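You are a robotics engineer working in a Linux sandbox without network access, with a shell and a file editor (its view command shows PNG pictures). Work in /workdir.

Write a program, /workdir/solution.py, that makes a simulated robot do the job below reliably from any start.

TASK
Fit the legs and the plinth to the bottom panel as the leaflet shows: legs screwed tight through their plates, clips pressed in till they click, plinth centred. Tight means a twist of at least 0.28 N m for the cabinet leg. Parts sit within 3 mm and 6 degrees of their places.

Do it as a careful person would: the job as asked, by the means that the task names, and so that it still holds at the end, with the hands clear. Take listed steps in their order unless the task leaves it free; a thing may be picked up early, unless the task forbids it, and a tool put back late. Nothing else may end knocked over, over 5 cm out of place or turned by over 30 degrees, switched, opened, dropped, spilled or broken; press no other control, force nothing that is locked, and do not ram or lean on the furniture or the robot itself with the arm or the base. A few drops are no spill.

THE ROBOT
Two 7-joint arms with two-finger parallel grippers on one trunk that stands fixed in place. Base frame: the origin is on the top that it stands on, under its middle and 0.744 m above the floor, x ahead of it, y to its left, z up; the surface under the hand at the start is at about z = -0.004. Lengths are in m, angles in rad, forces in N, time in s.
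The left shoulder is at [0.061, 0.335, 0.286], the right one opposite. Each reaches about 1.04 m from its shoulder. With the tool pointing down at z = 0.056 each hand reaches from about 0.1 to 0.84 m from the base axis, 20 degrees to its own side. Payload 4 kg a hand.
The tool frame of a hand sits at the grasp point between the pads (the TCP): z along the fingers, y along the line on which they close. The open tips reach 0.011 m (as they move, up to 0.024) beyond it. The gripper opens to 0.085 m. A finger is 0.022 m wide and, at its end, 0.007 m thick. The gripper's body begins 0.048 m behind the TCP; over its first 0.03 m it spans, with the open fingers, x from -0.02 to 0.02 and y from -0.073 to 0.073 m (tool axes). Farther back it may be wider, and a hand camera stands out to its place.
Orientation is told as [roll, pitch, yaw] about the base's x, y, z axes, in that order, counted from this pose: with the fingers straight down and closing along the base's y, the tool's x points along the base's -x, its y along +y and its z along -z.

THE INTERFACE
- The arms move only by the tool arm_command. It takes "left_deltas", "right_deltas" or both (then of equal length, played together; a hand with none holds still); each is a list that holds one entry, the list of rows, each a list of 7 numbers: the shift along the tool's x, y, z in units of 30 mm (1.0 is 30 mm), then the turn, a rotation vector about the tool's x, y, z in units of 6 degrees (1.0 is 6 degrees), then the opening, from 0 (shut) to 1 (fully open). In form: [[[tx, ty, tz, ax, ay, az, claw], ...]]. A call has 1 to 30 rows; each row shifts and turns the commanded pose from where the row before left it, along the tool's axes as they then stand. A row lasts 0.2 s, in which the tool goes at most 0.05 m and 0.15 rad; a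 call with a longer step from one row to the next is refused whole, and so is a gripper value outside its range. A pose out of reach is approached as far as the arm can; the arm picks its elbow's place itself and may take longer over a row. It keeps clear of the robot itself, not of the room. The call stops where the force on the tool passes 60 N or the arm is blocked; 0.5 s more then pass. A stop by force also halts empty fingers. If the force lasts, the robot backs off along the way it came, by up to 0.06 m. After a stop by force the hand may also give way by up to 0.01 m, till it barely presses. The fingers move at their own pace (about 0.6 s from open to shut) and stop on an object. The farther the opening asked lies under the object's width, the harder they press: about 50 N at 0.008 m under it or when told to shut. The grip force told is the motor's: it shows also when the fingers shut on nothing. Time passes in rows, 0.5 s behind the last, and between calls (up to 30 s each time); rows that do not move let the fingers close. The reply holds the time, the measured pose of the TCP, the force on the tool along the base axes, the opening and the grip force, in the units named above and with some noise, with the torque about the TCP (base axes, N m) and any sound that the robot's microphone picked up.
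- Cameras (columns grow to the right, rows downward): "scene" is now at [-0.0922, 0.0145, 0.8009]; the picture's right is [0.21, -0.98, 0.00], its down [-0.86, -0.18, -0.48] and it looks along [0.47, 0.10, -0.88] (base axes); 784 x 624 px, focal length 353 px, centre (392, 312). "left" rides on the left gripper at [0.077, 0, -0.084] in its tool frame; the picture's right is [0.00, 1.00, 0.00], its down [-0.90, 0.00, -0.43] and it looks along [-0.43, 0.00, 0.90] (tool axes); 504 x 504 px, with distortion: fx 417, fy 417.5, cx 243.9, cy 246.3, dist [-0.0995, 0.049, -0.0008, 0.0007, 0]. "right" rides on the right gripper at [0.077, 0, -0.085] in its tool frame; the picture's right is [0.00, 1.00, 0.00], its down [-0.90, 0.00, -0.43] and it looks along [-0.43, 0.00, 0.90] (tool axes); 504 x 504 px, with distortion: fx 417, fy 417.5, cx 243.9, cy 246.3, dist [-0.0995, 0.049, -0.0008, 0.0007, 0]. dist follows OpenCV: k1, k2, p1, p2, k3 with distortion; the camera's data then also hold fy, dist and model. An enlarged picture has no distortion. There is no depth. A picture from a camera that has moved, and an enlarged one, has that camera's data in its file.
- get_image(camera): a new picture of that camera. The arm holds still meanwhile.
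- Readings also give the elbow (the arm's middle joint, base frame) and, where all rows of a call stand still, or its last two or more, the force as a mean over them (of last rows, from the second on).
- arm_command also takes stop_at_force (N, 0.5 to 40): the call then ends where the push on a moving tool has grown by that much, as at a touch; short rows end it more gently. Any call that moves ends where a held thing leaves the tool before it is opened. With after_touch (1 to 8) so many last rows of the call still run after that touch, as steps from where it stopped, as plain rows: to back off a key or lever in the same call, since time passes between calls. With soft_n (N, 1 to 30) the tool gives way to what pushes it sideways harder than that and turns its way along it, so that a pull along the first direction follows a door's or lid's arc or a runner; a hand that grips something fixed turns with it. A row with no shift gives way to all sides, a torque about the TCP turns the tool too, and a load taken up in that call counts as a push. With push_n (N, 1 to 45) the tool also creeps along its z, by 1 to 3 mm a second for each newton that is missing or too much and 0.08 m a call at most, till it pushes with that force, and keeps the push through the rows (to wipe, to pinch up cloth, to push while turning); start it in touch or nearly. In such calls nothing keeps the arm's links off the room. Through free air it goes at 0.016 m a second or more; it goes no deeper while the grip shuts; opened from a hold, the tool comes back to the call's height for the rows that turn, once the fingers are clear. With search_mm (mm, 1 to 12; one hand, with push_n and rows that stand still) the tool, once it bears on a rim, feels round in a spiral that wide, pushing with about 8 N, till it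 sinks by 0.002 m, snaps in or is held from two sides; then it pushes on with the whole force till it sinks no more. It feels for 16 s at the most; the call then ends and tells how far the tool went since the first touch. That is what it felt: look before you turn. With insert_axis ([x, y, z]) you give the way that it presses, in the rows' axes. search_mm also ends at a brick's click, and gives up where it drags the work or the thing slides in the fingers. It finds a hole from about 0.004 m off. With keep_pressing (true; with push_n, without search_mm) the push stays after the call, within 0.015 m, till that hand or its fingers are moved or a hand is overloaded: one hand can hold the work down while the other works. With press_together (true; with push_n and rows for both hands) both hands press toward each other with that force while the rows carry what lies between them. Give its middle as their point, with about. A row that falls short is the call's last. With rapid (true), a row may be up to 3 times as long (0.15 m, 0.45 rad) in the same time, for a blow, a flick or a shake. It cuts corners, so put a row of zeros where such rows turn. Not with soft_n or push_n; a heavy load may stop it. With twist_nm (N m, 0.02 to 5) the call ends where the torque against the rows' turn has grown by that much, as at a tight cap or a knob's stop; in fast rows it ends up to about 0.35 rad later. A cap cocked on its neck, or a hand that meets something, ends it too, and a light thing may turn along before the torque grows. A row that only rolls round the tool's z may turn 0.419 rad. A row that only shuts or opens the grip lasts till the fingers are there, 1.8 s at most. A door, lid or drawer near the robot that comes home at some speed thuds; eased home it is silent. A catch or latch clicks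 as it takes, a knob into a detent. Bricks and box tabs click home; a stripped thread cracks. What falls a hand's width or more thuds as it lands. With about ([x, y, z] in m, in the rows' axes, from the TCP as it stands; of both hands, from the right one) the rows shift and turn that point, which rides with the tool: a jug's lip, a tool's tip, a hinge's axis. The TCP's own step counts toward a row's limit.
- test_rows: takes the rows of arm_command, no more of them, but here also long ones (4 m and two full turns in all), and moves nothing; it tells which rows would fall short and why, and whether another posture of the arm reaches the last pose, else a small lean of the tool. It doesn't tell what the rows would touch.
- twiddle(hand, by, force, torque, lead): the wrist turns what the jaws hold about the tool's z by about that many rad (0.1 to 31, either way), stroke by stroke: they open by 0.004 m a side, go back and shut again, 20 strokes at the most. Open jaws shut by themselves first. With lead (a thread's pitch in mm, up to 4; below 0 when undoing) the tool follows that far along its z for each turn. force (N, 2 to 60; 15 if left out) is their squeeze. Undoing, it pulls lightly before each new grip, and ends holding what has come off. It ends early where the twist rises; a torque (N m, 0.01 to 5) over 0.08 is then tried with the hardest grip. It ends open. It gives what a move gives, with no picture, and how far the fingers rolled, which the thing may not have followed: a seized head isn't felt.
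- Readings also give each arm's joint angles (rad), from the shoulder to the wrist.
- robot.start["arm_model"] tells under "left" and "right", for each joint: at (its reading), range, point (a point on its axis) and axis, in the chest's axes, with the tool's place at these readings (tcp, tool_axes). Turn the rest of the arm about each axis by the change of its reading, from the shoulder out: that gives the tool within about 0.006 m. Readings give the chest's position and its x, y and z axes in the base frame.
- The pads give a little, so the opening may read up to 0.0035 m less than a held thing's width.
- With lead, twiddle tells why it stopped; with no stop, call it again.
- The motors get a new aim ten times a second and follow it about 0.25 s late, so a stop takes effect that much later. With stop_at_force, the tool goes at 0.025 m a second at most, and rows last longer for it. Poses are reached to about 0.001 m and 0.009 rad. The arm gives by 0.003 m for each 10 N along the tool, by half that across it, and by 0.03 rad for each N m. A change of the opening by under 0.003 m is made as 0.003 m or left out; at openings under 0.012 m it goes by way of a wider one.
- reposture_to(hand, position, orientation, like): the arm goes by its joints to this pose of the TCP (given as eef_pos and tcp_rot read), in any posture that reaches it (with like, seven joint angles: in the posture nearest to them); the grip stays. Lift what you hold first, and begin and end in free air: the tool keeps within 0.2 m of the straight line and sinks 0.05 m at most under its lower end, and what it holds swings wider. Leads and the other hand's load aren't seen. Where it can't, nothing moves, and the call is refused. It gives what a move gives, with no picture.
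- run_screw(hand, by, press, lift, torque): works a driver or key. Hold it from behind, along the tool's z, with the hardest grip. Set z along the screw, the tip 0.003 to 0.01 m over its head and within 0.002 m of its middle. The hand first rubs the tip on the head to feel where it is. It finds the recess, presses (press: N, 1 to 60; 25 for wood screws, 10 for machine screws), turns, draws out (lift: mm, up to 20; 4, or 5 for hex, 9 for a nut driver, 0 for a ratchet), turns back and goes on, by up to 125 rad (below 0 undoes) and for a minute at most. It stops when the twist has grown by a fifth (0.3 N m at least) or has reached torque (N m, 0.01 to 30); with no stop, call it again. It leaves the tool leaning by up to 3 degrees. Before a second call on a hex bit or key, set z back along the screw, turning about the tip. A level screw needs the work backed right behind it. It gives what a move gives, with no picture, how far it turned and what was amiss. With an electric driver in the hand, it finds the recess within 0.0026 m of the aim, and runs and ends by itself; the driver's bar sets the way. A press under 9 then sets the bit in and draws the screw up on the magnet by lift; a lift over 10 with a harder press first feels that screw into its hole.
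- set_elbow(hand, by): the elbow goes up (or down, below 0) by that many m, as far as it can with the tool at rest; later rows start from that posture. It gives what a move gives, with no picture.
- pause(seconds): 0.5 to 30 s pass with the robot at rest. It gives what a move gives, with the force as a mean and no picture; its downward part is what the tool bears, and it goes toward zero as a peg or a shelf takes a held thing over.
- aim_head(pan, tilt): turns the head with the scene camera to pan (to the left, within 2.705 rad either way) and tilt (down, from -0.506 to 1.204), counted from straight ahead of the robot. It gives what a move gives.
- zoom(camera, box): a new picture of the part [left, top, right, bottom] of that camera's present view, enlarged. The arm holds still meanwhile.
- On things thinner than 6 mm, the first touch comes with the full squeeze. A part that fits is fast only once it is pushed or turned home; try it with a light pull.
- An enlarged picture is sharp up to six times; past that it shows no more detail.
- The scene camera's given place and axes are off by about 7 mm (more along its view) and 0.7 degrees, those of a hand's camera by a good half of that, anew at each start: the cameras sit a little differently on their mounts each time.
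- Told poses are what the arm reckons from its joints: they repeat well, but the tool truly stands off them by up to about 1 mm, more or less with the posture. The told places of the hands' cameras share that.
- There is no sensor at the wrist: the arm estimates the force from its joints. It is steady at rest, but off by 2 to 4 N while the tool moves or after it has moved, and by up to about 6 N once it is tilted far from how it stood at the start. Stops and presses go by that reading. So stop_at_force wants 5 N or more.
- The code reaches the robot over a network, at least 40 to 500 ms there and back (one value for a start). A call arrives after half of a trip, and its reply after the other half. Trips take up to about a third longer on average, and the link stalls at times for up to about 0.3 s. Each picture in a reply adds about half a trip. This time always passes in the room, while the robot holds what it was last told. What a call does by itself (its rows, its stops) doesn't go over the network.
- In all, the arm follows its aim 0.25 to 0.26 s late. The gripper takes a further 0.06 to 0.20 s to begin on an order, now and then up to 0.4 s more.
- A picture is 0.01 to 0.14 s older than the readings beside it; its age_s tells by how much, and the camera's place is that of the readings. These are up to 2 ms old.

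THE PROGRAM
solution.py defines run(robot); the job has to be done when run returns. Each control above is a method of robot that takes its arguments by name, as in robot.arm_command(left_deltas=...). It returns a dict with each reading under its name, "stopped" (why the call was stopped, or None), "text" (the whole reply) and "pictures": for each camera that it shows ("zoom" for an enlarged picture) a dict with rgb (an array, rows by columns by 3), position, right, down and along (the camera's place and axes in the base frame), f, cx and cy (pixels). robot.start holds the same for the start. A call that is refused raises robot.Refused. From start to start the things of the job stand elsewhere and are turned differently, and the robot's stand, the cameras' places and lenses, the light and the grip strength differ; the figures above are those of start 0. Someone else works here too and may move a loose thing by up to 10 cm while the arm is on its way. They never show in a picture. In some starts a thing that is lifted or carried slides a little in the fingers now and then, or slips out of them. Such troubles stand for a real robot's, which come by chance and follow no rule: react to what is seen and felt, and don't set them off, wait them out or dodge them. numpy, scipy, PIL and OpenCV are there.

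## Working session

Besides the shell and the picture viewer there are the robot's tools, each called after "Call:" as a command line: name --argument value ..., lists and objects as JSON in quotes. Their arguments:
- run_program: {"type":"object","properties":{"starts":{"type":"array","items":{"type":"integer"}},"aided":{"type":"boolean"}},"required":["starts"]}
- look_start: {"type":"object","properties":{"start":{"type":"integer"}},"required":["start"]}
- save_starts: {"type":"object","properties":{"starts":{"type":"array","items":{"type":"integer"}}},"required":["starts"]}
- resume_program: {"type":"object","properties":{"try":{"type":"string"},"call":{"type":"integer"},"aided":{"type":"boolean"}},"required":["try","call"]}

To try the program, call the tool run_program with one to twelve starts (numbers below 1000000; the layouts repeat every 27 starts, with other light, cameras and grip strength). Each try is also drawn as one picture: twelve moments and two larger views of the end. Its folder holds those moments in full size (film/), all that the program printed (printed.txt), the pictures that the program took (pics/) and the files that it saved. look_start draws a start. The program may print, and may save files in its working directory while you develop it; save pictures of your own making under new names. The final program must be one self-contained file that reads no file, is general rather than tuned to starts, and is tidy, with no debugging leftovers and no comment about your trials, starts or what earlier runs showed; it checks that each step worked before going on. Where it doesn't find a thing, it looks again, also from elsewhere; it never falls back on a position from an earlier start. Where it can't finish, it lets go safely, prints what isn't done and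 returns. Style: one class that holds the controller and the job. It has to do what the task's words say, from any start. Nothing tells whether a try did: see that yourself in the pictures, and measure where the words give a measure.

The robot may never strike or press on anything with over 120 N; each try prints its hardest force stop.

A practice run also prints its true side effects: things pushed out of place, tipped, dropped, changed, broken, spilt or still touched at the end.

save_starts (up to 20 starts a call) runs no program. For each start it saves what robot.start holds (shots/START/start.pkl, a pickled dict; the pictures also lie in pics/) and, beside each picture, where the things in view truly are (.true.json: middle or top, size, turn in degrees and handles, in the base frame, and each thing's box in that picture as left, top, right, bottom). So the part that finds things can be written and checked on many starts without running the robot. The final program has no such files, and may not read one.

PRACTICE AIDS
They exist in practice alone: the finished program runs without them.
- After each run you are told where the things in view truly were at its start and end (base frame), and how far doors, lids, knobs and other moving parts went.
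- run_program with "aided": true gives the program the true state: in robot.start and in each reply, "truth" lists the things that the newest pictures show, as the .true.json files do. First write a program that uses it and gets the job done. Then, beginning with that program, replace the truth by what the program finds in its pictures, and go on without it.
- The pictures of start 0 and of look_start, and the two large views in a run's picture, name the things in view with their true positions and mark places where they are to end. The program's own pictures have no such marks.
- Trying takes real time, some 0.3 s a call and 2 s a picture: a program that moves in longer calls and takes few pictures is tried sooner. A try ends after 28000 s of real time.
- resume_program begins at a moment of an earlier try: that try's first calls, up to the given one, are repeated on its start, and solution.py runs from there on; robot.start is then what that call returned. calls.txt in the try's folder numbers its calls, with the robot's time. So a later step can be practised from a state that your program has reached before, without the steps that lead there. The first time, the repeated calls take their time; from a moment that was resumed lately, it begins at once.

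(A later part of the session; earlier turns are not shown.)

```bash
cd /workdir && ls && wc -l src/* dev/* && cat build.sh && cat src/a_geom.py src/b_shapes.py
```

```text
__pycache__
build.sh
dev
pics
runs
shots
solution.py
src
start0
tmp
tools_montage.py
tr.sh
    65 src/a_geom.py
   119 src/b_shapes.py
   165 src/c_vision.py
   164 src/d_room.py
   104 src/e_arm.py
   232 src/f_find.py
    57 src/g_grasps.py
   356 src/m_robot.py
   530 src/n_job.py
    57 dev/base0.py
    30 dev/e1.py
    40 dev/e2.py
    14 dev/e3.py
    12 dev/e4.py
    32 dev/e5.py
    18 dev/e6.py
    34 dev/e7.py
    14 dev/e8.py
     2 dev/full.py
    61 dev/lib.py
    10 dev/mont.py
    14 dev/ortho0.py
    16 dev/sub.py
    12 dev/t1.py
    15 dev/t10.py
    19 dev/t11.py
    10 dev/t12.py
    31 dev/t13.py
     8 dev/t14.py
    13 dev/t15.py
    22 dev/t2.py
    14 dev/t3.py
    10 dev/t4.py
    11 dev/t5.py
    16 dev/t6.py
    12 dev/t7.py
    14 dev/t8.py
     9 dev/t9.py
    54 dev/trace.py
    17 dev/truthmap.py
    11 dev/v.py
  2444 total
#!/bin/bash
# usage: build.sh [extra dev files...]
cd /workdir; cat src/*.py "$@" > solution.py; python3 -m py_compile solution.py
import itertools
from types import SimpleNamespace

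import cv2
import numpy as np
from scipy.ndimage import distance_transform_edt
from scipy.sparse.csgraph import dijkstra
from scipy.spatial import ConvexHull
from scipy.spatial.transform import Rotation

HANDS = ("left", "right")
X, Y, Z = np.eye(3)
FINGERS_DOWN = np.diag([-1.0, 1.0, -1.0, 1.0])


# ---------------------------------------------------------------- poses

def unit(v):
    return v / np.maximum(np.linalg.norm(v, axis=-1, keepdims=True), 1e-12)


def shift(v):
    """The 4x4 pose (or poses) of a plain shift."""
    v = np.asarray(v, float)
    pose = np.tile(np.eye(4), v.shape[:-1] + (1, 1))
    pose[..., :3, 3] = v
    return pose


def turn(axis, angle=1.0):
    """The 4x4 pose (or poses) of a turn by the rotation vector axis * angle."""
    vectors = np.asarray(angle, float)[..., None] * axis
    pose = np.tile(np.eye(4), vectors.shape[:-1] + (1, 1))
    matrices = Rotation.from_rotvec(vectors.reshape(-1, 3)).as_matrix()
    pose[..., :3, :3] = matrices.reshape(vectors.shape[:-1] + (3, 3))
    return pose


def inverse(pose):
    return np.linalg.inv(pose)


def apply(pose, points):
    """Points (n, 3) carried by a pose, or by each of many poses."""
    return points @ np.swapaxes(pose[..., :3, :3], -1, -2) + pose[..., None, :3, 3]


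def place_of(pose, point=(0.0, 0.0, 0.0)):
    return pose[..., :3, :3] @ np.asarray(point, float) + pose[..., :3, 3]


def turn_of(pose):
    return Rotation.from_matrix(pose[..., :3, :3]).as_rotvec()


def heading(v):
    return np.arctan2(v[..., 1], v[..., 0])


def wrap(angle):
    return (angle + np.pi) % (2 * np.pi) - np.pi


def length(v):
    return np.linalg.norm(v, axis=-1)


# ---------------------------------------------------------------- shapes (drawn in mm)

def lathe(profile, at=(0, 0), sides=40):
    """The corners of a round body with the given (radius, z) profile."""
    a = np.arange(sides) * 2 * np.pi / sides
    return np.vstack([np.c_[at[0] + r * np.cos(a), at[1] + r * np.sin(a), np.full(sides, z)] for r, z in profile])


def block(xs, ys, zs):
    return np.array(list(itertools.product(xs, ys, zs)), float)


def inside(solids, points):
    found = np.zeros(len(points), bool)
    for planes in solids:
        found |= (points @ planes[:, :3].T + planes[:, 3]).max(1) < 0
    return found


def crossed(solids, points, target):
    """Which of the lines from the points to the target pass through one of the convex solids."""
    found = np.zeros(len(points), bool)
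    for planes in solids:
        start = points @ planes[:, :3].T + planes[:, 3] + 5e-5
        rate = (target - points) @ planes[:, :3].T
        at = -start / np.where(np.abs(rate) < 1e-12, 1e-12, rate)
        found |= np.where(rate < -1e-12, at, 0).max(1).clip(0) < np.where(rate < -1e-12, 1, at).min(1).clip(None, 1)
    return found


def make_shape(pieces, holes=(), spacing=2.0):
    """A model of convex pieces [(corners, colour)] and holes [(x, y, z, radius, +-1)], with points on its edges."""
    hulls = [ConvexHull(corners * 1e-3) for corners, _ in pieces]
    solids = [np.unique(hull.equations.round(7), axis=0) for hull in hulls]
    rows = []
    for hull in hulls:
        for i, neighbours in enumerate(hull.neighbors):
            for j in neighbours[neighbours > i]:
                n1, n2 = hull.equations[i, :3], hull.equations[j, :3]
                if n1 @ n2 < 0.9999:
                    a, b = hull.points[np.intersect1d(hull.simplices[i], hull.simplices[j])]
                    count = max(1, round(length(b - a) * 1e3 / spacing))
                    rows += [(a + (b - a) * (k + 0.5) / count, (b - a) / count, n1, n2) for k in range(count)]
    rows = np.array(rows)
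    point, n1, n2 = rows[:, 0], rows[:, 2], rows[:, 3]
    filled = sum(inside(solids, point + 2e-4 * way).astype(int) for way in (n1 + n2, n1 - 0.9 * n2, n2 - 0.9 * n1))
    rows = list(rows[filled % 2 == 0])
    for x, y, z, radius, side in holes:
        for a in np.arange(16) * np.pi / 8:
            out = np.array([np.cos(a), np.sin(a), 0.0]) * radius * 1e-3
            rows.append(np.array([np.array([x, y, z]) * 1e-3 + out, np.cross(Z, out) * np.pi / 8, side * Z, side * Z]))
    rows = np.array(rows)
    random = np.random.default_rng(0)
    faces = np.concatenate([hull.points[hull.simplices] for hull in hulls])
    area = length(np.cross(faces[:, 1] - faces[:, 0], faces[:, 2] - faces[:, 0]))
    pick = random.choice(len(faces), 300, p=area / area.sum())
    skin = np.einsum("nk,nkj->nj", random.dirichlet([1, 1, 1], len(pick)), faces[pick])
    outward = np.concatenate([hull.equations[:, :3] for hull in hulls])[pick]
    colour = np.concatenate([np.full(len(hull.simplices), c) for hull, (_, c) in zip(hulls, pieces)])[pick]
    return SimpleNamespace(
        solids=solids, pieces=[hull.points[hull.vertices] for hull in hulls],
        corners=np.vstack([hull.points[hull.vertices] for hull in hulls]),
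        edge=rows[:, 0], along=rows[:, 1], n1=rows[:, 2], n2=rows[:, 3],
        sharp=~((0.8 < (rows[:, 2] * rows[:, 3]).sum(1)) & ((rows[:, 2] * rows[:, 3]).sum(1) < 0.9999)),
        skin=skin, outward=outward, colour=colour)


DARK, RED, METAL, WHITE, GREY, WOOD = range(6)
SOCKETS = np.array([(x, y, 0) for x in (-112, 112) for y in (-50, 50)]) * 1e-3
CLIP_SEATS = np.array([(x, -88, 0) for x in (-50, 50)]) * 1e-3
PANEL_HOLES = ([(x * 1e3, y * 1e3, 0, 8, 1) for x, y, _ in SOCKETS]
               + [(x * 1e3 + np.sign(x) * 34, y * 1e3, 0, 3.5, 1) for x, y, _ in SOCKETS]
               + [(x * 1e3 + side, y * 1e3, 0, 3.5, 1) for x, y, _ in CLIP_SEATS for side in (-11, 11)])

# Each part's origin lies on the face that bears when it is fitted; its z then points up.
SHAPES = {
    "panel": make_shape([(block((-160, 160), (-100, 100), (-16, 0)), WHITE)], PANEL_HOLES, 6),
    "plate": make_shape(
        [(lathe([(24, 0), (24, 6)]), DARK), (lathe([(17, 6), (17, 20)]), DARK),
         (np.array([(x, s * y, z) for x, y in ((10, 20), (40, 10), (42, 8.6), (43, 6.2))
                    for s in (-1, 1) for z in (0, 6)]), DARK),
         (lathe([(6, -8), (7.5, -6.5), (7.5, 0)], sides=20), DARK),
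         (lathe([(2, -8), (3, -6.5), (3, 0)], (34, 0), 12), DARK)],
        [(0, 0, 20, 4.6, 1), (0, 0, -8, 4.6, -1)]),
    "leg": make_shape(
        [(lathe([(3, -32), (3.9, -31), (3.9, 0)], sides=16), METAL), (lathe([(15, 0), (15, 48)]), METAL),
         (lathe([(20.7, 48), (20.7, 64)]), DARK)]),
    "clip": make_shape(
        [(block((-17, 17), (-9.5, 9.5), (0, 4)), RED), (block((-17, 17), (5.5, 9.5), (4, 24)), RED),
         (block((-17, 17), (-9.5, -5.5), (4, 24)), RED)]
        + [(lathe([(1.8, -7), (3, -5), (3, 0)], (x, 0), 12), RED) for x in (-11, 11)]),
    "plinth": make_shape([(block((-150, 150), (-5, 5), (0, 76)), GREY)], spacing=5),
    "rest": make_shape([(block((-100, 100), (-18, 18), (-6, 20)), WOOD)], spacing=5),
    "plate holder": make_shape([(block((-100, 100), (-110, 110), (-14, 0)), WOOD)], spacing=6),
    "leg holder": make_shape([(block((-75, 75), (-75, 75), (-40, 0)), WOOD)], spacing=6),
}


def make_pads(opening):
    """The two finger pads in the tool's frame."""
    tip = finger_reach(opening) * 1e3
    arc = [(6 + 5 * np.cos(a), tip - 5 + 5 * np.sin(a)) for a in np.linspace(0, np.pi / 2, 6)] + [(11, tip - 37.5)]
    return make_shape([(np.array([(s * x, side * (opening * 500 + y), z) for x, z in arc for s in (-1, 1)
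                                  for y in (0, 6.5)]), DARK) for side in (-1, 1)])


def finger_reach(opening):
    """How far the finger tips stand beyond the TCP: the pads swing on links of 57 mm."""
    return np.sqrt(0.0572 ** 2 - (opening / 2 - 0.0053) ** 2) - 0.0326


def finger_blocks(opening):
    """Corners of blocks in the tool's frame that hold the fingers, as far as the hand's camera sees them."""
    y, z = opening * 500, finger_reach(opening) * 1e3
    blocks = [block((-11.3, 11.3), (y - 0.4, y + 7), (z - 38, z)), block((-8, 8), (y + 5, y + 15), (z - 45, z - 9)),
              np.vstack([block((-20, 20), (y - 0.5, y + 22), (z - 50, z - 37)), block((-20, 20), (5, 70), (-75,))])]
    return [corners * [1, side, 1] * 1e-3 for corners in blocks for side in (-1, 1)]
```

```bash
cd /workdir && cat src/n_job.py
```

```text
    # ------------------------------------------------------------ what lies where

    def loose(self, kind):
        return [thing for thing in self.things if thing.kind == kind and thing.seat is None]

    def seated(self, kind):
        return [thing for thing in self.things if thing.kind == kind and thing.seat is not None]

    def free_seats(self, kind):
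        taken = [place_of(thing.seat) for thing in self.seated(kind)]
        return np.array([seat for seat in SEATS[kind] if all(length(place_of(seat) - at) > 0.04 for at in taken)])

    def forget(self, thing):
        self.things = [other for other in self.things if other is not thing]

    def move_panel(self, pose):
        self.panel.pose, self.top = pose, pose[2, 3] - 0.016
        for thing in self.things:
            if thing.seat is not None:
                thing.pose = pose @ thing.seat

    def take_stock(self):
        """Survey the bench: the big things, the height of everything else, and the small parts."""
        start = self.first["scene"]
        scans = list(self.survey(back_project(start, start.centre, 0), 0.62, 0.52))
        views = [view for scan in scans for view in scan]
        points = np.vstack([scan_points(scan, self.bench) for scan in scans])
        self.panel = find_board("panel", np.eye(4), views, points, self.bench, np.median(points[:, 2]) - 0.003, [])
        self.things = [self.panel]
        self.move_panel(face_panel(self.panel.pose, views))
        for kind, tilts in (("plinth", [0]), ("plate holder", [0]), ("leg holder", [0, np.pi / 2])):
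            thing = max((find_board(kind, lying, views, points, self.bench, self.top, self.things)
                         for lying in turn(X, tilts)), key=lambda thing: thing.merit)
            if thing.merit > 0.55:
                self.things.append(thing)
        self.things += [make_thing("rest", plinth.pose) for plinth in self.loose("plinth")]
        self.heights = height_map(points - self.top * Z, self.bench, self.things)
        for scan in scans:
            self.note_parts(scan)
        self.heights = height_map(points - self.top * Z, self.bench, self.things)

    def note_parts(self, views):
        """Add the small parts that a scan shows; of two in one place the better fit stays."""
        middles = cells_round(-9 * (X + Y), 9 * (X + Y))[1]
        depth, along = middles @ self.bench.way[:2], (middles - self.panel.pose[:2, 3]) @ self.bench.along[:2]
        outside = (depth < self.bench.front + 0.01) | (depth > self.bench.back - 0.02) | (np.abs(along) > 0.7)
        known = [thing for thing in self.things if thing.kind not in RESTING or thing.merit > 0.75]
        for part in find_parts(views, known, np.maximum(self.heights, 0.01 * outside), self.top):
            if abs((middle(part) - middle(self.panel)) @ self.bench.along) > 0.56:
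                part.merit *= 0.7
            if part.merit < 0.75 and any(length(middle(part) - spot) < 0.025 for spot in self.mirages):
                continue
            rivals = [thing for thing in self.things if thing.kind in RESTING and length(middle(thing) - middle(part)) < 0.028]
            if all(rival.merit < part.merit and rival.seat is None for rival in rivals):
                for rival in rivals:
                    self.forget(rival)
                self.things.append(part)

    def without_others(self, views, thing):
        """The views, blind where the other parts hide the thing."""
        others = [other for other in self.things if other is not thing and other.kind in SEATS and other.merit > 0.75]
        others += [make_thing(held.kind, self.tool(hand) @ held.pose) for hand, held in self.held.items() if held]
        views = [SimpleNamespace(**{**vars(view), "blind": view.blind.copy()}) for view in views]
        for view, other in itertools.product(views, others):
            eye = place_of(view.pose)
            if thing is self.panel or length(middle(other) - eye) < length(middle(thing) - eye):
                view.blind |= silhouette(view, SHAPES[other.kind], other.pose, 0.002)
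        return views

    def inspect(self, part):
        """Look at a loose part from close by. If it is no longer there, look round and raise."""
        self.map_obstacles()
        if part.kind == "plinth":
            views = self.scan(middle(part), 0.36)
            pose, share = fit_pose(SHAPES["plinth"], part.pose, views, (6, 4, 3, 2, 1.5, 1), slack_in(part.pose, *LEVEL))
            seen = make_thing("plinth", pose, share, share)
        else:
            views = self.scan(middle(part), 0.25)
            seen = polish(max(part_near((part.kind,), middle(part), views, self.top, 6), fit_part(part.kind, part.pose, views),
                              key=lambda thing: thing.merit), views)
        log('seen', seen.kind, show(seen.pose), '%.2f %.2f' % (seen.share, seen.merit), 'moved', (middle(seen) - middle(part)) * 1e3)
        if seen.share < 0.33 or seen.merit < 0.55:
            self.forget(part)
            self.mirages.append(middle(part))
            self.note_parts(self.scan(middle(part), 0.42))
            raise RuntimeError(f"the {part.kind} is not where it was")
        pose = rolled_level(seen.pose) if part.kind == "leg" else seen.pose
        sunk = self.top - apply(pose, SHAPES[part.kind].corners)[:, 2].min()
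        part.pose, part.merit = shift(sunk * (sunk > -0.0025) * Z) @ pose, max(seen.merit, 0.8)
        for other in self.loose(part.kind):
            if other is not part and length(middle(other) - middle(part)) < 0.018:
                self.forget(other)
        self.note_parts(views)

    def search(self, kind):
        """Go over the bench again, from lower down, till a part of that kind turns up."""
        self.map_obstacles()
        for views in self.survey(middle(self.panel), 0.66, 0.42):
            self.note_parts(views)
            if any(part.merit > 0.7 for part in self.loose(kind)):
                return
        if not self.loose(kind):
            raise RuntimeError(f"no further {kind} is to be seen")

    def locate_panel(self, views, slack=SLIDING):
        guess = self.panel.pose
        pose, self.panel.share = fit_pose(SHAPES["panel"], guess, self.without_others(views, self.panel),
                                          (6, 4, 3, 2, 1.2, 0.8, 0.8), slack_in(guess, *slack))
        log('panel', show(inverse(guess) @ pose), '%.2f' % self.panel.share)
        if self.panel.share < PANEL_SHARE:
            raise RuntimeError("the panel is not where it was")
        self.move_panel(pose)

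    def view_panel(self):
        """Scan the panel and measure where it lies, seeking it from higher up if it has been moved."""
        self.map_obstacles()
        views = self.scan(middle(self.panel) + 0.03 * Z, 0.36)
        try:
            self.locate_panel(views, LEVEL)
        except RuntimeError:
            views = self.scan(middle(self.panel), 0.55)
            found = find_board("panel", np.eye(4), views, scan_points(views, self.bench), self.bench, self.top, [])
            self.move_panel(max(found.pose @ turn(Z, [0, np.pi]), key=lambda pose: pose[:3, 0] @ self.panel.pose[:3, 0]))
            self.map_obstacles()
            views = self.scan(middle(self.panel) + 0.03 * Z, 0.36)
            self.locate_panel(views, LEVEL)
        return views

    def review(self, kind):
        """See that the parts of a kind stand in their seats; any that does not counts as loose again."""
        views = self.view_panel()
        for part in self.seated(kind):
            pose, share = fit_pose(SHAPES[kind], part.pose, self.without_others(views, part), (4, 3, 2, 1.5, 1, 1),
                                   slack_in(part.pose, *SLIDING))
            off = inverse(part.pose) @ pose
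            log('review', kind, show(off), '%.2f' % share)
            if share < 0.25 or length(place_of(off)) > 0.006:
                part.seat, part.fast = None, False
            elif kind == "plinth":
                part.pose, part.seat = pose, part.seat @ off
        if len(self.free_seats(kind)):
            raise RuntimeError(f"a {kind} is not in its seat")

    # ------------------------------------------------------------ planning grasps

    def grasp_costs(self, hand, poses, grasps, allowed=True, play=0.007):
        """For each part pose (..., 4, 4) and each grasp: its cost, and the posture that hovers over it."""
        tools = poses[..., None, :, :] @ grasps.pose
        costs, postures = np.full(tools.shape[:-2], np.inf), np.zeros(tools.shape[:-2] + (7,))
        gap = np.full(costs.shape, -1.0)
        near = length(place_of(tools, -0.31 * Z) - self.arm[hand].points[1])
        fine = allowed & (tools[..., 2, 2] < -0.3) & (np.abs(tools[..., 2, 1]) < 0.53) & (near < 0.74) & (near > 0.23)
        for width in np.unique(grasps.width):
            some = fine & (grasps.width == width)
            if some.any():
                balls = np.vstack([hand_balls(width + 2 * play), hand_balls(width)[FINGER_TIPS]])
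                balls[:, 3] += 0.004 * (balls[:, 3] > 0.01)
                gap[some] = self.hand_gap(balls, tools[some])
        fine = gap > 0
        if fine.any():
            paths = np.stack([lifted(tools[fine], HOVER), tools[fine]], 1)
            postures[fine], costs[fine] = self.best_posture(hand, paths, None)
        return costs + 250 * (0.005 - gap).clip(0) + 2 * np.abs(tools[..., 2, 1]), postures

    def effort(self, hand, postures):
        return 0.15 * np.abs(postures - self.posture(hand)).max(-1)

    def staging_poses(self, part):
        """Poses in which the part could be laid down on free places of the bench."""
        spots = grid(0.7, 1.0, 0, step=0.02) + 0.4 * X
        depth = spots @ self.bench.way
        spots = spots[(depth > self.bench.front + 0.12) & (depth < self.bench.back - 0.12) & (length(spots) > 0.17)]
        room = np.minimum(self.field[cell_of(spots)][:, 0] * 1e-3, self.field[cell_of(spots)][:, 12] * 6e-4)
        reach = np.array([(np.abs(length(spots - arm.points[0] * [1, 1, 0]) - 0.48) - 0.1).clip(0) for arm in self.arm.values()])
        chosen = []
        for strain in (reach.max(0), reach.max(0), reach[0], reach[1]):
            score = room.clip(0, 0.1) - 0.3 * strain - 0.02 * length(spots - place_of(self.panel.pose)) - (room < 0.055)
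            for spot in chosen:
                score -= length(spots - spot) < 0.12
            chosen.append(spots[score.argmax()])
        shape, poses = SHAPES[part.kind], []
        for lying in RESTING[part.kind][:2 if part.kind == "clip" else 1]:
            lying = lying @ shift(-middle_of(shape))
            lying = shift((self.top - apply(lying, shape.corners)[:, 2].min()) * Z) @ lying
            poses += [shift(spot) @ turn(Z, yaw) @ lying for spot in chosen for yaw in np.arange(12) * np.pi / 6]
        return np.array(poses)

    def plan(self, part):
        """The next move of a part toward a free seat: straight there, or to a place where it is gripped anew."""
        self.map_obstacles(part)
        grasps, ways, seats = GRASPS[part.kind], SAME_WAYS[part.kind], self.free_seats(part.kind)
        goals = self.panel.pose @ seats

        def table(poses, allowed, play):
            costs, postures = zip(*(self.grasp_costs(hand, poses[:, None] @ ways, grasps, allowed, play) for hand in HANDS))
            return np.stack(costs, 1), np.stack(postures, 1)

        wide, narrow = (table(part.pose[None], True, play) for play in (0.007, 0.0025))
        tight = narrow[0][0] + 1 < wide[0][0]
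        over = np.where(tight[..., None], narrow[1][0], wide[1][0])
        picks = np.where(tight, narrow[0][0] + 1, wide[0][0]) + grasps.cost + list(map(self.effort, HANDS, over))
        places, above = table(goals, grasps.final, 0.003)
        if (picks.min(1) + places.min((0, 2))).min() > 6 and part.kind != "plinth":
            stages = self.staging_poses(part)
            costs, postures = table(stages, True, 0.007)
            handle = costs.min(2)
            rest = (handle + places.min((0, 2)) + grasps.cost).min((1, 2)) + 4
            rest = np.minimum(rest, (handle + (handle + rest[:, None, None]).min(0) + grasps.cost).min((1, 2)) + 4)
            goals, above = np.vstack([goals, stages]), np.vstack([above, postures])
            places = np.vstack([places, costs + rest[:, None, None, None]])
        rough = picks.min(1) + places.min(2)
        if rough.min() == np.inf:
            raise RuntimeError(f"no way to take the {part.kind} to a seat")
        options = []
        for goal, h, g in zip(*np.unravel_index(np.argsort(rough, axis=None)[:60], rough.shape)):
            costs = (picks[h, :, g][:, None] + places[goal, h, :, g]
                     + 0.2 * np.abs(over[h, :, g][:, None] - above[goal, h, :, g]).max(-1))
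            i, k = np.unravel_index(costs.argmin(), costs.shape)
            options.append(SimpleNamespace(
                cost=costs.min(), hand=HANDS[h], grasp=grasps.pose[g], width=grasps.width[g], same=ways[i],
                play=0.0025 if tight[h, i, g] else 0.007, over=over[h, i, g], goal=goals[goal] @ ways[k],
                above=above[goal, h, k, g], seat=seats[goal] @ ways[k] if goal < len(seats) else None))
        return min(options, key=lambda option: option.cost)

    def plan_touch(self, part, grasps, play):
        """The easiest of the grasps on a part that stays where it is."""
        self.map_obstacles(part)
        ways, options = SAME_WAYS[part.kind], []
        for hand in HANDS:
            costs, over = self.grasp_costs(hand, part.pose @ ways, grasps, True, play)
            costs += grasps.cost + self.effort(hand, over)
            i, g = np.unravel_index(costs.argmin(), costs.shape)
            options.append(SimpleNamespace(cost=costs[i, g], hand=hand, grasp=grasps.pose[g], width=grasps.width[g],
                                           same=ways[i], play=play, over=over[i, g]))
        self.map_obstacles()
        if min(option.cost for option in options) == np.inf:
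            raise RuntimeError(f"the {part.kind} is out of reach")
        return min(options, key=lambda option: option.cost)

    def plan_tightening(self, leg):
        """One hand's strokes about the leg, and the other's hold on another leg, clear of each other."""
        ways, grasps, holds = SAME_WAYS["leg"], GRASPS["leg"], {hand: [] for hand in HANDS}
        balls = hand_balls(grasps.width[0] + 0.014)
        for other in self.seated("leg"):
            self.map_obstacles(other)
            for hand in HANDS if other is not leg else ():
                costs, over = self.grasp_costs(hand, other.pose @ ways, grasps, grasps.width == grasps.width[0])
                holds[hand] += [SimpleNamespace(cost=costs[i, g] + self.effort(hand, over[i, g]), hand=hand, part=other,
                                                grasp=grasps.pose[g], width=grasps.width[g], same=ways[i], play=0.007,
                                                over=over[i, g]) for i, g in np.argwhere(costs < 4)]
        self.map_obstacles(leg)
        options = []
        for hand, arc in itertools.product(HANDS, (1.2, 0.8, 0.45)):
            helps = holds[other_hand(hand)]
            if not helps:
                continue
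            helper = self.moving_balls(other_hand(hand), np.array([hold.over for hold in helps]), balls[balls[:, 3] > 0.01])
            helper = np.concatenate([helper, helper - [0, 0, HOVER, 0]], 1)
            middles = (leg.pose @ ways[:, None] @ TWISTS.pose).reshape(-1, 4, 4)
            swings = leg.pose @ turn(Z, arc * np.array([0, 0.5, 1, 0.5, 0, -0.5, -1])) @ inverse(leg.pose)
            paths = np.concatenate([lifted(middles, HOVER)[:, None], swings @ middles[:, None]], 1)
            over, costs = self.best_posture(hand, paths, None)
            gaps = self.hand_gap(balls, paths.reshape(-1, 4, 4)).reshape(len(paths), -1).min(1)
            costs += np.where(gaps > 0.008, 0, np.inf) + np.tile(TWISTS.cost, len(ways)) + 1.5 / arc + self.effort(hand, over)
            for k in np.argsort(costs)[:min(np.isfinite(costs).sum(), 40)]:
                if options and costs[k] > min(option[0] for option in options):
                    break
                postures = solve_posture(self.arm[hand], np.repeat(paths[k], 3, 0), np.tile([-0.3, 0, 0.3], len(paths[k])))[0]
                swept = np.vstack([*link_balls(forward(self.arm[hand], np.vstack([postures, over[k]]))[0]),
                                   *carried_balls(balls[balls[:, 3] > 0.01], paths[k])])
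                apart = ball_gap(helper, swept)
                total = np.array([hold.cost for hold in helps]) + np.where(apart > 0.025, 25 * (0.08 - apart).clip(0), np.inf)
                i, g = divmod(k, len(TWISTS.cost))
                stroke = SimpleNamespace(hand=hand, grasp=TWISTS.pose[g], width=TWISTS.width[g], same=ways[i], play=0.007,
                                         over=over[k], arc=arc)
                options.append((costs[k] + total.min(), stroke, helps[total.argmin()]))
        self.map_obstacles()
        cost, stroke, hold = min(options, key=lambda option: option[0], default=(np.inf, None, None))
        if cost == np.inf:
            raise RuntimeError("no way to hold the panel and turn the leg")
        log('twist %.1f' % cost, stroke.hand, stroke.arc, show(stroke.grasp @ FINGERS_DOWN), 'hold', show(hold.grasp @ FINGERS_DOWN), length(middle(hold.part) - middle(leg)))
        return stroke, hold

    # ------------------------------------------------------------ picking and placing

    def reach_for(self, part, plan):
        """From the hover, see that the part is still there and lower the open fingers round it."""
        hand, shape, expected = plan.hand, SHAPES[part.kind], part.pose @ plan.same
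        self.grip(hand, plan.width + 2 * plan.play)
        views = [self.look(hand, apply(expected, shape.corners))]
        for height in (0.035, 0):
            pose, share = fit_pose(shape, expected, self.without_others(views, part), (3, 2, 1.5, 1, 1, 1),
                                   slack_in(expected, *SLIDING))
            log('before grasp', show(inverse(expected) @ pose), '%.2f' % share)
            if share < 0.45 - 0.07 * min(part.tries, 4):
                self.panel.share *= part.seat is None
                raise RuntimeError(f"the {part.kind} has been moved")
            if height:
                self.glide(hand, lifted(pose @ plan.grasp, height))
                views.append(self.look(hand, apply(pose, shape.corners)))
        goal = pose @ plan.grasp
        if self.line(hand, goal, 0.004, stop_at_force=9) and length(place_of(goal) - place_of(self.tool(hand))) > 0.004:
            raise RuntimeError(f"the fingers met something beside the {part.kind}")

    def take_hold(self, plan):
        self.grip(plan.hand, 0)
        if abs(self.gap(plan.hand) - plan.width) > 0.005:
            raise RuntimeError("the fingers did not close on the part")

    def pick(self, part, plan):
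        hand = plan.hand
        self.map_obstacles()
        self.go(hand, plan.over)
        self.reach_for(part, plan)
        self.take_hold(plan)
        self.forget(part)
        part.pose, part.home = inverse(plan.grasp), (plan.over, self.tool(hand))
        self.held[hand] = part
        self.glide(hand, shift(0.08 * Z) @ self.tool(hand), 0.02)
        self.see_held(hand)

    def see_held(self, hand):
        """Measure how the part lies in the fingers; it may have slid or swivelled between the pads."""
        held, shape = self.held[hand], SHAPES[self.held[hand].kind]
        if self.gap(hand) < 0.004:
            raise RuntimeError(f"the {held.kind} has slipped out")
        view = self.look(hand, apply(self.tool(hand) @ held.pose, shape.corners))

        def fit(guess):
            return fit_pose(shape, guess, [view], (3, 2, 1.5, 1, 0.7, 0.5, 0.5), slack_in(guess, *NEARLY))

        pose, share = fit(view.tool @ held.pose)
        log('in hand', show(inverse(view.tool @ held.pose) @ pose), '%.2f' % share)
        held.pose = inverse(view.tool) @ pose

    def insert(self, plan):
        """Lower the held part into its seat. Where it meets the rim, lift it and try a little aside."""
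        hand, held = plan.hand, self.held[plan.hand]
        self.map_obstacles()
        self.go(hand, plan.above)
        self.see_held(hand)
        if held.kind == "plinth":
            self.glide(hand, shift(0.03 * self.panel.pose[:3, 1] + 0.03 * Z) @ self.tool(hand))
        self.locate_panel([self.look(hand)])
        clicks, over = self.clicks, shift((DEPTH[held.kind] + 0.005) * Z)
        for miss in MISSES[held.kind]:
            seat = self.panel.pose @ plan.seat
            goal = seat @ miss @ inverse(held.pose)
            self.glide(hand, over @ goal, 0.015)
            self.glide(hand, over @ goal)
            self.line(hand, shift((PROUD[held.kind] - 0.003) * Z) @ goal, 0.0015, stop_at_force=7)
            log('SHORT', (place_of(self.tool(hand)) - place_of(goal)) * 1e3)
            self.see_held(hand)
            off = inverse(seat) @ self.tool(hand) @ held.pose
            log('off', show(off))
            if off[2, 3] < PROUD[held.kind] + 0.33 * DEPTH[held.kind] and off[2, 2] > np.cos(0.08):
                self.release(hand)
                held.seat, held.fast, held.tries = shift(PROUD[held.kind] * Z) @ plan.seat, self.clicks > clicks, 0
                self.move_panel(self.panel.pose)
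                return
            self.glide(hand, shift((over[2, 3] - off[2, 3]) * Z) @ self.tool(hand), 0.01)
            self.see_held(hand)
        raise RuntimeError(f"the {held.kind} does not go in")

    def set_down(self, hand, above, goal):
        self.map_obstacles()
        self.go(hand, above)
        self.glide(hand, shift(0.02 * Z) @ goal, 0.015)
        self.line(hand, shift(-0.001 * Z) @ goal, 0.002, stop_at_force=6)
        self.release(hand)

    def release(self, hand):
        self.grip(hand, self.gap(hand) + 0.007)
        held, self.held[hand] = self.held[hand], None
        if held:
            held.pose = self.tool(hand) @ held.pose
            self.things.append(held)
        self.glide(hand, lifted(self.tool(hand), HOVER), 0.02)

    def move_part(self, kind):
        """Take a part of the kind one move nearer to a seat."""
        if not self.loose(kind):
            self.search(kind)
        part = max(self.loose(kind), key=lambda part: min(part.merit, 0.9) - 0.1 * part.tries)
        part.tries += 1
        self.inspect(part)
        plan = self.plan(part)
        log('plan', plan.hand, '%.1f' % plan.cost, show(plan.grasp @ FINGERS_DOWN), 'stage' if plan.seat is None else '')
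        self.pick(part, plan)
        if plan.seat is None:
            self.set_down(plan.hand, plan.above, plan.goal @ inverse(part.pose))
        else:
            self.insert(plan)

    # ------------------------------------------------------------ making fast

    def tighten(self, leg):
        """Screw the leg in, stroke by stroke, while the other hand keeps the panel from turning."""
        stroke, hold = self.plan_tightening(leg)
        hand = stroke.hand
        self.make_room(hold.hand, np.vstack(self.moving_balls(hand, stroke.over[None], self.load_balls(hand))))
        self.go(hand, stroke.over)
        if not self.travel(hold.hand, hold.over):
            raise RuntimeError(f"no clear way for the {hold.hand} arm")
        self.reach_for(hold.part, hold)
        self.take_hold(hold)
        self.reach_for(leg, stroke)

        def screw(angle, pace, **options):
            count = int(abs(angle) / pace) + 1
            step = inverse(stroke.grasp) @ shift(-0.0006 * angle / count * Z) @ turn(Z, -angle / count) @ stroke.grasp
            return self.play(hand, [step] * count, **options)

        def turned():
            return -turn_of(self.tool(hand) @ inverse(start))[2]

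        start, total, stops = self.tool(hand), 0, 0
        while stops < 2 and total < 27:
            screw(-stroke.arc - turned(), 0.14)
            self.take_hold(stroke)
            screw(0.06, 0.04)
            stopped = screw(stroke.arc - turned(), 0.14 if total + 2 * stroke.arc < 17.5 else 0.05, twist_nm=0.5)
            total += turned() + stroke.arc
            stops = (stops + 1 if turned() + stroke.arc < 0.6 else 1) if stopped else 0
            log('stroke', total, stops, self.state[hand + '_wrist_torque'], (place_of(self.tool(hand)) - place_of(start)) * 1e3, self.force(hand), self.force(hold.hand), self.posture(hand))
            self.grip(hand, stroke.width + 2 * stroke.play)
        screw(-turned(), 0.14)
        view = self.look(hand, apply(leg.pose, SHAPES["leg"].corners))
        guess = shift(-0.002 * Z) @ start @ inverse(stroke.grasp)
        pose, share = fit_pose(SHAPES["leg"], guess, [view], (4, 3, 2, 1.5, 1, 0.7, 0.5), slack_in(guess, *LEVEL))
        log('leg at', show(inverse(leg.pose) @ pose), share)
        self.glide(hand, lifted(self.tool(hand), HOVER))
        self.release(hold.hand)
        leg.seat, leg.fast = shift(-PROUD["leg"] * Z) @ leg.seat, True
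        self.locate_panel([self.look(hand), self.look(hold.hand)])

    def press(self, clip):
        """Press the clip with the shut fingers' tips, harder and harder, till it clicks."""
        plan = self.plan_touch(clip, PRESSES, 0)
        hand, clicks = plan.hand, self.clicks
        self.go(hand, plan.over)
        self.reach_for(clip, plan)
        bias = self.force(hand)[2]
        self.line(hand, shift(-0.007 * Z) @ self.tool(hand), 0.0015, stop_at_force=6)
        down = shift(-0.0012 * self.tool(hand)[2, :3])
        for _ in range(7):
            if self.clicks == clicks and self.force(hand)[2] - bias < 42:
                self.play(hand, [down] * 2)
        clip.fast = self.clicks > clicks
        self.glide(hand, shift(HOVER * Z) @ self.tool(hand), 0.02)
        if not clip.fast:
            clip.seat = None
            raise RuntimeError("the clip did not click")

    def centre(self, plinth):
        """Slide the plinth along in its clips till it is centred."""
        for _ in range(3):
            if abs(plinth.seat[0, 3]) < 0.0012:
                break
            plan = self.plan_touch(plinth, GRASPS["plinth"], 0.005)
            self.go(plan.hand, plan.over)
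            self.reach_for(plinth, plan)
            self.take_hold(plan)
            along = shift(-plinth.seat[0, 3] * self.panel.pose[:3, 0])
            self.glide(plan.hand, shift(0.003 * Z) @ along @ self.tool(plan.hand), 0.002)
            self.line(plan.hand, shift(-0.006 * Z) @ self.tool(plan.hand), 0.0015, stop_at_force=7)
            self.release(plan.hand)
            plinth.seat = shift(-plinth.seat[0, 3] * X) @ plinth.seat
            self.review("plinth")
        plinth.fast = abs(plinth.seat[0, 3]) < 0.0025

    # ------------------------------------------------------------ the whole job

    def begin(self):
        for hand in HANDS:
            self.calibrate(hand)
        self.find_wall()
        for hand in HANDS:
            self.glide(hand, shift(max(0.36 - self.tool(hand)[2, 3], 0) * Z) @ self.tool(hand))
        self.take_stock()
        self.view_panel()

    def undone(self):
        """The kinds of parts, in the leaflet's order, that are not all fast yet."""
        return [kind for kind, seats in SEATS.items() if sum(part.fast for part in self.seated(kind)) < len(seats)]

    def advance(self, kind):
        """Do the next thing that the leaflet's step for that kind still needs."""
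        if len(self.free_seats(kind)):
            self.move_part(kind)
            if not len(self.free_seats(kind)):
                self.review(kind)
            return
        part = min((part for part in self.seated(kind) if not part.fast), key=lambda part: part.tries)
        part.tries += 1
        if kind == "plate":
            part.fast = True
        else:
            {"leg": self.tighten, "clip": self.press, "plinth": self.centre}[kind](part)

    def recover(self):
        """After a mishap: put back what is still held, lift the hands, and find the panel if it is in doubt."""
        for hand in HANDS:
            held = self.held[hand]
            if held and self.gap(hand) > 0.004:
                self.glide(hand, shift(0.05 * Z) @ self.tool(hand), 0.02)
                self.set_down(hand, *held.home)
            elif held or self.tool(hand)[2, 3] < self.top + 0.15:
                self.release(hand)
                if held:
                    held.pose = shift((self.top + 0.015 - middle(held)[2]) * Z) @ held.pose
        if self.panel.share < PANEL_SHARE:
            self.view_panel()

    def work(self):
        mishaps, troubled = 0, False
        for _ in range(90):
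            if mishaps > 20 or not self.undone():
                break
            try:
                if troubled:
                    self.recover()
                checkpoint(self, self.undone()[0])
                troubled = False
                self.advance(self.undone()[0])
            except RuntimeError as error:
                print(f"Trying again: {error}")
                mishaps, troubled = mishaps + 1, True
        print("Not done: " + ", ".join(self.undone()) if self.undone() else "All parts are fitted.")
```

```bash
cd /workdir && cat src/g_grasps.py src/e_arm.py
```

```text
# ---------------------------------------------------------------- grasps and seats

def make_grasps(rows):
    """Grasps from rows of: the point gripped (mm), the jaws' bearing, the tilt about them, width, cost, fit for fitting."""
    points, *rest = zip(*rows)
    bearing, tilt, width, cost, final = map(np.array, rest)
    back = (0.009 - finger_reach(width * 1e-3))[:, None] * Z
    poses = shift(np.array(points) * 1e-3) @ turn(Z, np.radians(bearing)) @ turn(Y, np.radians(tilt)) @ FINGERS_DOWN @ shift(back)
    return SimpleNamespace(pose=poses, width=width * 1e-3, cost=cost, final=final)


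# A positive tilt leans the hand so that its camera is on top.
GRASPS = {
    "plate": make_grasps(
        [((0, 0, 13.3 + 4 * np.cos(np.radians(tilt)) + 6 * abs(np.sin(np.radians(tilt)))), bearing, tilt, 34,
          abs(tilt - 10) / 60 + 0.8 * max(np.cos(np.radians(bearing)) + 0.3, 0), True)
         for bearing in range(0, 360, 15) for tilt in (-30, -15, 0, 15, 30, 45, 60)]),
    "leg": make_grasps(
        [((0, 0, 57), 0, tilt, 41.4, abs(tilt + 35) / 100, -50 <= tilt <= -10) for tilt in range(-130, 131, 10)]
        + [((0, 0, 22), 0, tilt, 30, 1.5, False) for tilt in (-120, -90, -60, 60, 90, 120, 140)]
        + [((0, 0, -14), 0, tilt, 7.8, 2.5, False) for tilt in (-120, -90, 90, 120, 140)]),
    "clip": make_grasps(
        [((0, out * np.sin(np.radians(tilt)), 12 + out * np.cos(np.radians(tilt))), 90, tilt, 34,
          out / 10 + 0.5 * (tilt < 0), -45 <= tilt <= 65) for tilt in range(-180, 180, 10) for out in (3, 6.5, 10)]
        + [((out * np.sin(np.radians(tilt)), 0, 12 + out * np.cos(np.radians(tilt))), 0, tilt, 19,
            out / 10 + 0.5 * (tilt < 0), -45 <= tilt <= 65) for tilt in range(-180, 180, 10) for out in (3, 10)]),
    "plinth": make_grasps(
        [((x, 0, 60), 0, tilt, 10, abs(x) / 60 + abs(tilt) / 40, True)
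         for x in (-60, -30, 0, 30, 60) for tilt in (-30, -15, 0, 15, 30, 45)]),
}
TWISTS = make_grasps([((0, 0, 52), 0, tilt, 41.4, abs(tilt) / 12, True) for tilt in (0, -10, 10, -20, 20, 30)])
PRESSES = make_grasps([((0, 0, 34.5 + abs(tilt) / 6), bearing, tilt, 0, abs(bearing - 90) / 60 + abs(tilt) / 8, True)
                       for bearing in (45, 70, 90, 110, 135) for tilt in (0, -8, 8, -16, 16, 24)])
SAME_WAYS = {"plate": turn(Z, [0]), "leg": turn(Z, np.arange(24) * np.pi / 12),
             "clip": turn(Z, [0, np.pi]), "plinth": turn(Z, [0, np.pi])}
SEATS = {"plate": shift(SOCKETS) @ turn(Z, np.pi * (SOCKETS[:, 0] < 0)), "leg": shift(SOCKETS + 0.02 * Z),
         "clip": shift(CLIP_SEATS), "plinth": shift([CLIP_SEATS.mean(0) + 0.004 * Z])}
# How far a part goes into its seat, and how far it still stands out before it is made fast.
DEPTH = {"plate": 0.008, "leg": 0.032, "clip": 0.007, "plinth": 0.02}
PROUD = {"plate": 0.0, "leg": 0.004, "clip": 0.001, "plinth": 0.0}
# The offsets from its seat at which a part is tried, one after the other.
AROUND = shift(lathe([(0.0015, 0), (0.003, 0)], sides=6))
MISSES = {"plate": [*turn(Z, [0, 0, 0.05, -0.05]), *AROUND[:6]], "leg": [*turn(Z, [0, 0]), *AROUND],
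          "clip": [*turn(Z, [0, 0]), *AROUND], "plinth": shift(np.outer([0, 1, -1, 2, -2, 3, -3, 4, -4], 0.0007 * Y))}


def lifted(tools, height):
    """The tool poses, raised along the way up between the jaws."""
    jaws = tools[..., :3, 1]
    return shift(height * unit(Z - jaws * jaws[..., 2:])) @ tools


def rolled_level(pose):
    """A leg's pose, turned about its own axis till its y is level."""
    return pose @ turn(Z, np.arctan2(pose[2, 1], pose[2, 0]))


# ---------------------------------------------------------------- the arms

FINGER_TIPS = [0, 2, 24, 26]


def other_hand(hand):
    return HANDS[hand == "left"]


def make_arm(model, chest):
    """The arm's joint axes and tool pose with all joints at zero, where it stands straight up."""
    pose, points, axes = chest, [], []
    for at, point, axis in zip(model["at"], np.array(model["point"]), unit(np.array(model["axis"]))):
        points.append(place_of(pose, point))
        axes.append(pose[:3, :3] @ axis)
        pose = pose @ shift(point) @ turn(axis, -at) @ shift(-point)
    tool = shift(model["tcp"])
    tool[:3, :3] = Rotation.from_matrix(np.transpose(model["tool_axes"])).as_matrix()
    low, high = np.transpose(model["range"])
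    return SimpleNamespace(points=np.array(points), axes=np.array(axes), tool=pose @ tool, low=low, high=high,
                           sense=np.sign(np.sum(axes, 1)))


def forward(arm, angles):
    """For postures (n, 7): the joints' places (n, 7, 3) and the tool's poses (n, 4, 4)."""
    pose, places = np.tile(np.eye(4), (len(angles), 1, 1)), []
    for point, axis, angle in zip(arm.points, arm.axes, np.transpose(angles)):
        places.append(place_of(pose, point))
        pose = pose @ (shift(point) @ turn(axis, angle) @ shift(-point))
    return np.stack(places, 1), pose @ arm.tool


def solve_posture(arm, poses, swing):
    """Postures for tool poses (n, 4, 4), the elbow swung aside from its top by swing; and their room to the limits."""
    shoulder, elbow, wrist = arm.points[[1, 3, 5], 2]
    upper, fore = elbow - shoulder, wrist - elbow
    span = place_of(poses, (0, 0, wrist - arm.tool[2, 3])) - [*arm.points[0, :2], shoulder]
    far, way = length(span), unit(span)
    bend = np.arccos(((far ** 2 - upper ** 2 - fore ** 2) / (2 * upper * fore)).clip(-1, 1))
    rise = np.arctan2(fore * np.sin(bend), upper + fore * np.cos(bend))[:, None]
    top = unit(Z - way * way[:, 2:])
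    swing = np.broadcast_to(swing, far.shape)[:, None]
    up = np.cos(rise) * way + np.sin(rise) * (np.cos(swing) * top + np.sin(swing) * np.cross(way, top))
    out = span - upper * up
    lean = np.where(((out - up * (out * up).sum(1, keepdims=True))[:, :2] * up[:, :2]).sum(1) >= 0, 1, -1)
    q1, q2 = heading(up * lean[:, None]), lean * np.arccos(up[:, 2].clip(-1, 1))
    frame = (turn(Z, q1) @ turn(Y, q2))[:, :3, :3]
    q3 = heading(np.einsum("nji,nj->ni", frame, out))
    frame = frame @ (turn(Z, q3) @ turn(Y, bend))[:, :3, :3]
    rest = np.swapaxes(frame, 1, 2) @ poses[:, :3, :3] @ arm.tool[:3, :3].T
    flip = np.where(np.abs(heading(rest[:, :, 2])) < 2.0, 1, -1)
    q5, q6 = heading(rest[:, :, 2] * flip[:, None]), flip * np.arccos(rest[:, 2, 2].clip(-1, 1))
    q7 = np.arctan2(flip * rest[:, 2, 1], -flip * rest[:, 2, 0])
    angles = np.stack([q1, q2, q3, bend, q5, q6, q7], 1) * arm.sense
    return angles, np.minimum(np.minimum(angles - arm.low, arm.high - angles).min(1), bend - 0.2)


def hand_balls(opening):
    """Balls (x, y, z, radius) in the tool's frame that fill the fingers, the gripper, its cameras and the wrist."""
    y, z = opening * 500, finger_reach(opening) * 1e3
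    half = [(x, y + 3.3, z - back, 4) for x, back in ((-6, 4), (0, 4), (6, 4), (-7.3, 9), (7.3, 9), (-7.3, 15),
                                                      (7.3, 15), (-7.3, 23), (7.3, 23), (-7.3, 32), (7.3, 32))]
    half += [(0, y + 7, z - 19, 7.5), (0, y + 8, z - 29, 9)]
    half += [(x, y + 11, z - 46, 13) for x in (-7, 7)] + [(x, y / 2 + 12, z / 2 - 57, 14) for x in (-7, 7)]
    half += [(0, y + 20, z - 53, 11), (0, 0.6 * y + 40, z / 2 - 57, 12), (0, 0.3 * y + 53, -76, 16), (0, 42, -88, 20)]
    half += [(0, 20, -75, 26), (81, 10, -92, 27), (58, 25, -168, 28)]
    middle = [(0, 0, -105, 39), (0, 0, -135, 42), (45, 0, -120, 25), (0, 0, -170, 48), (0, 0, -215, 48),
              (0, 0, -260, 52), (0, 0, -310, 62)]
    return np.vstack([half, np.multiply(half, [1, -1, 1, 1]), middle]) * 1e-3


def carried_balls(balls, poses):
    centres = apply(poses, balls[:, :3])
    return np.concatenate([centres, np.broadcast_to(balls[:, 3:], centres.shape[:-1] + (1,))], -1)


def link_balls(places):
    """Balls (n, m, 4) that fill the upper arm and the forearm."""
    balls = []
    for a, b, parts in ((1, 3, ((0.2, 62), (0.4, 52), (0.6, 52), (0.8, 62), (1, 75))),
                        (3, 5, ((0.2, 62), (0.4, 52), (0.6, 48), (0.8, 52)))):
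        for share, radius in parts:
            balls.append(np.c_[places[:, a] + share * (places[:, b] - places[:, a]), np.full(len(places), radius * 1e-3)])
    return np.stack(balls, 1)


def column_balls(arm, above=0.0):
    """Balls that fill the column on which the arm stands, and so much room above it."""
    x, y, top = *arm.points[0, :2], arm.points[1, 2]
    return np.array([(x, y, z, 0.052) for z in np.arange(0, top - 0.05, 0.03)]
                    + [(x, y, top + z, 0.072) for z in np.arange(0, above + 0.01, 0.05)])


MAST_BALLS = np.vstack([np.linspace((-0.015, 0, 0.12, 0.035), (-0.19, 0, 0.75, 0.06), 20),
                        [(0, 0, 0.015, 0.055), (0.035, 0, 0.07, 0.04), (-0.04, 0, 0.08, 0.05), (-0.1, 0, 0.8, 0.15)]])


def ball_gap(balls, others):
    """The least gap between each set of balls (n, m, 4) and the other balls (k, 4)."""
    flat = balls.reshape(-1, 4)
    square = (flat[:, :3] ** 2).sum(1)[:, None] - 2 * flat[:, :3] @ others[:, :3].T + (others[:, :3] ** 2).sum(1)
    return ((np.sqrt(square.clip(0)) - others[:, 3]).min(1) - flat[:, 3]).reshape(balls.shape[:2]).min(1)
```

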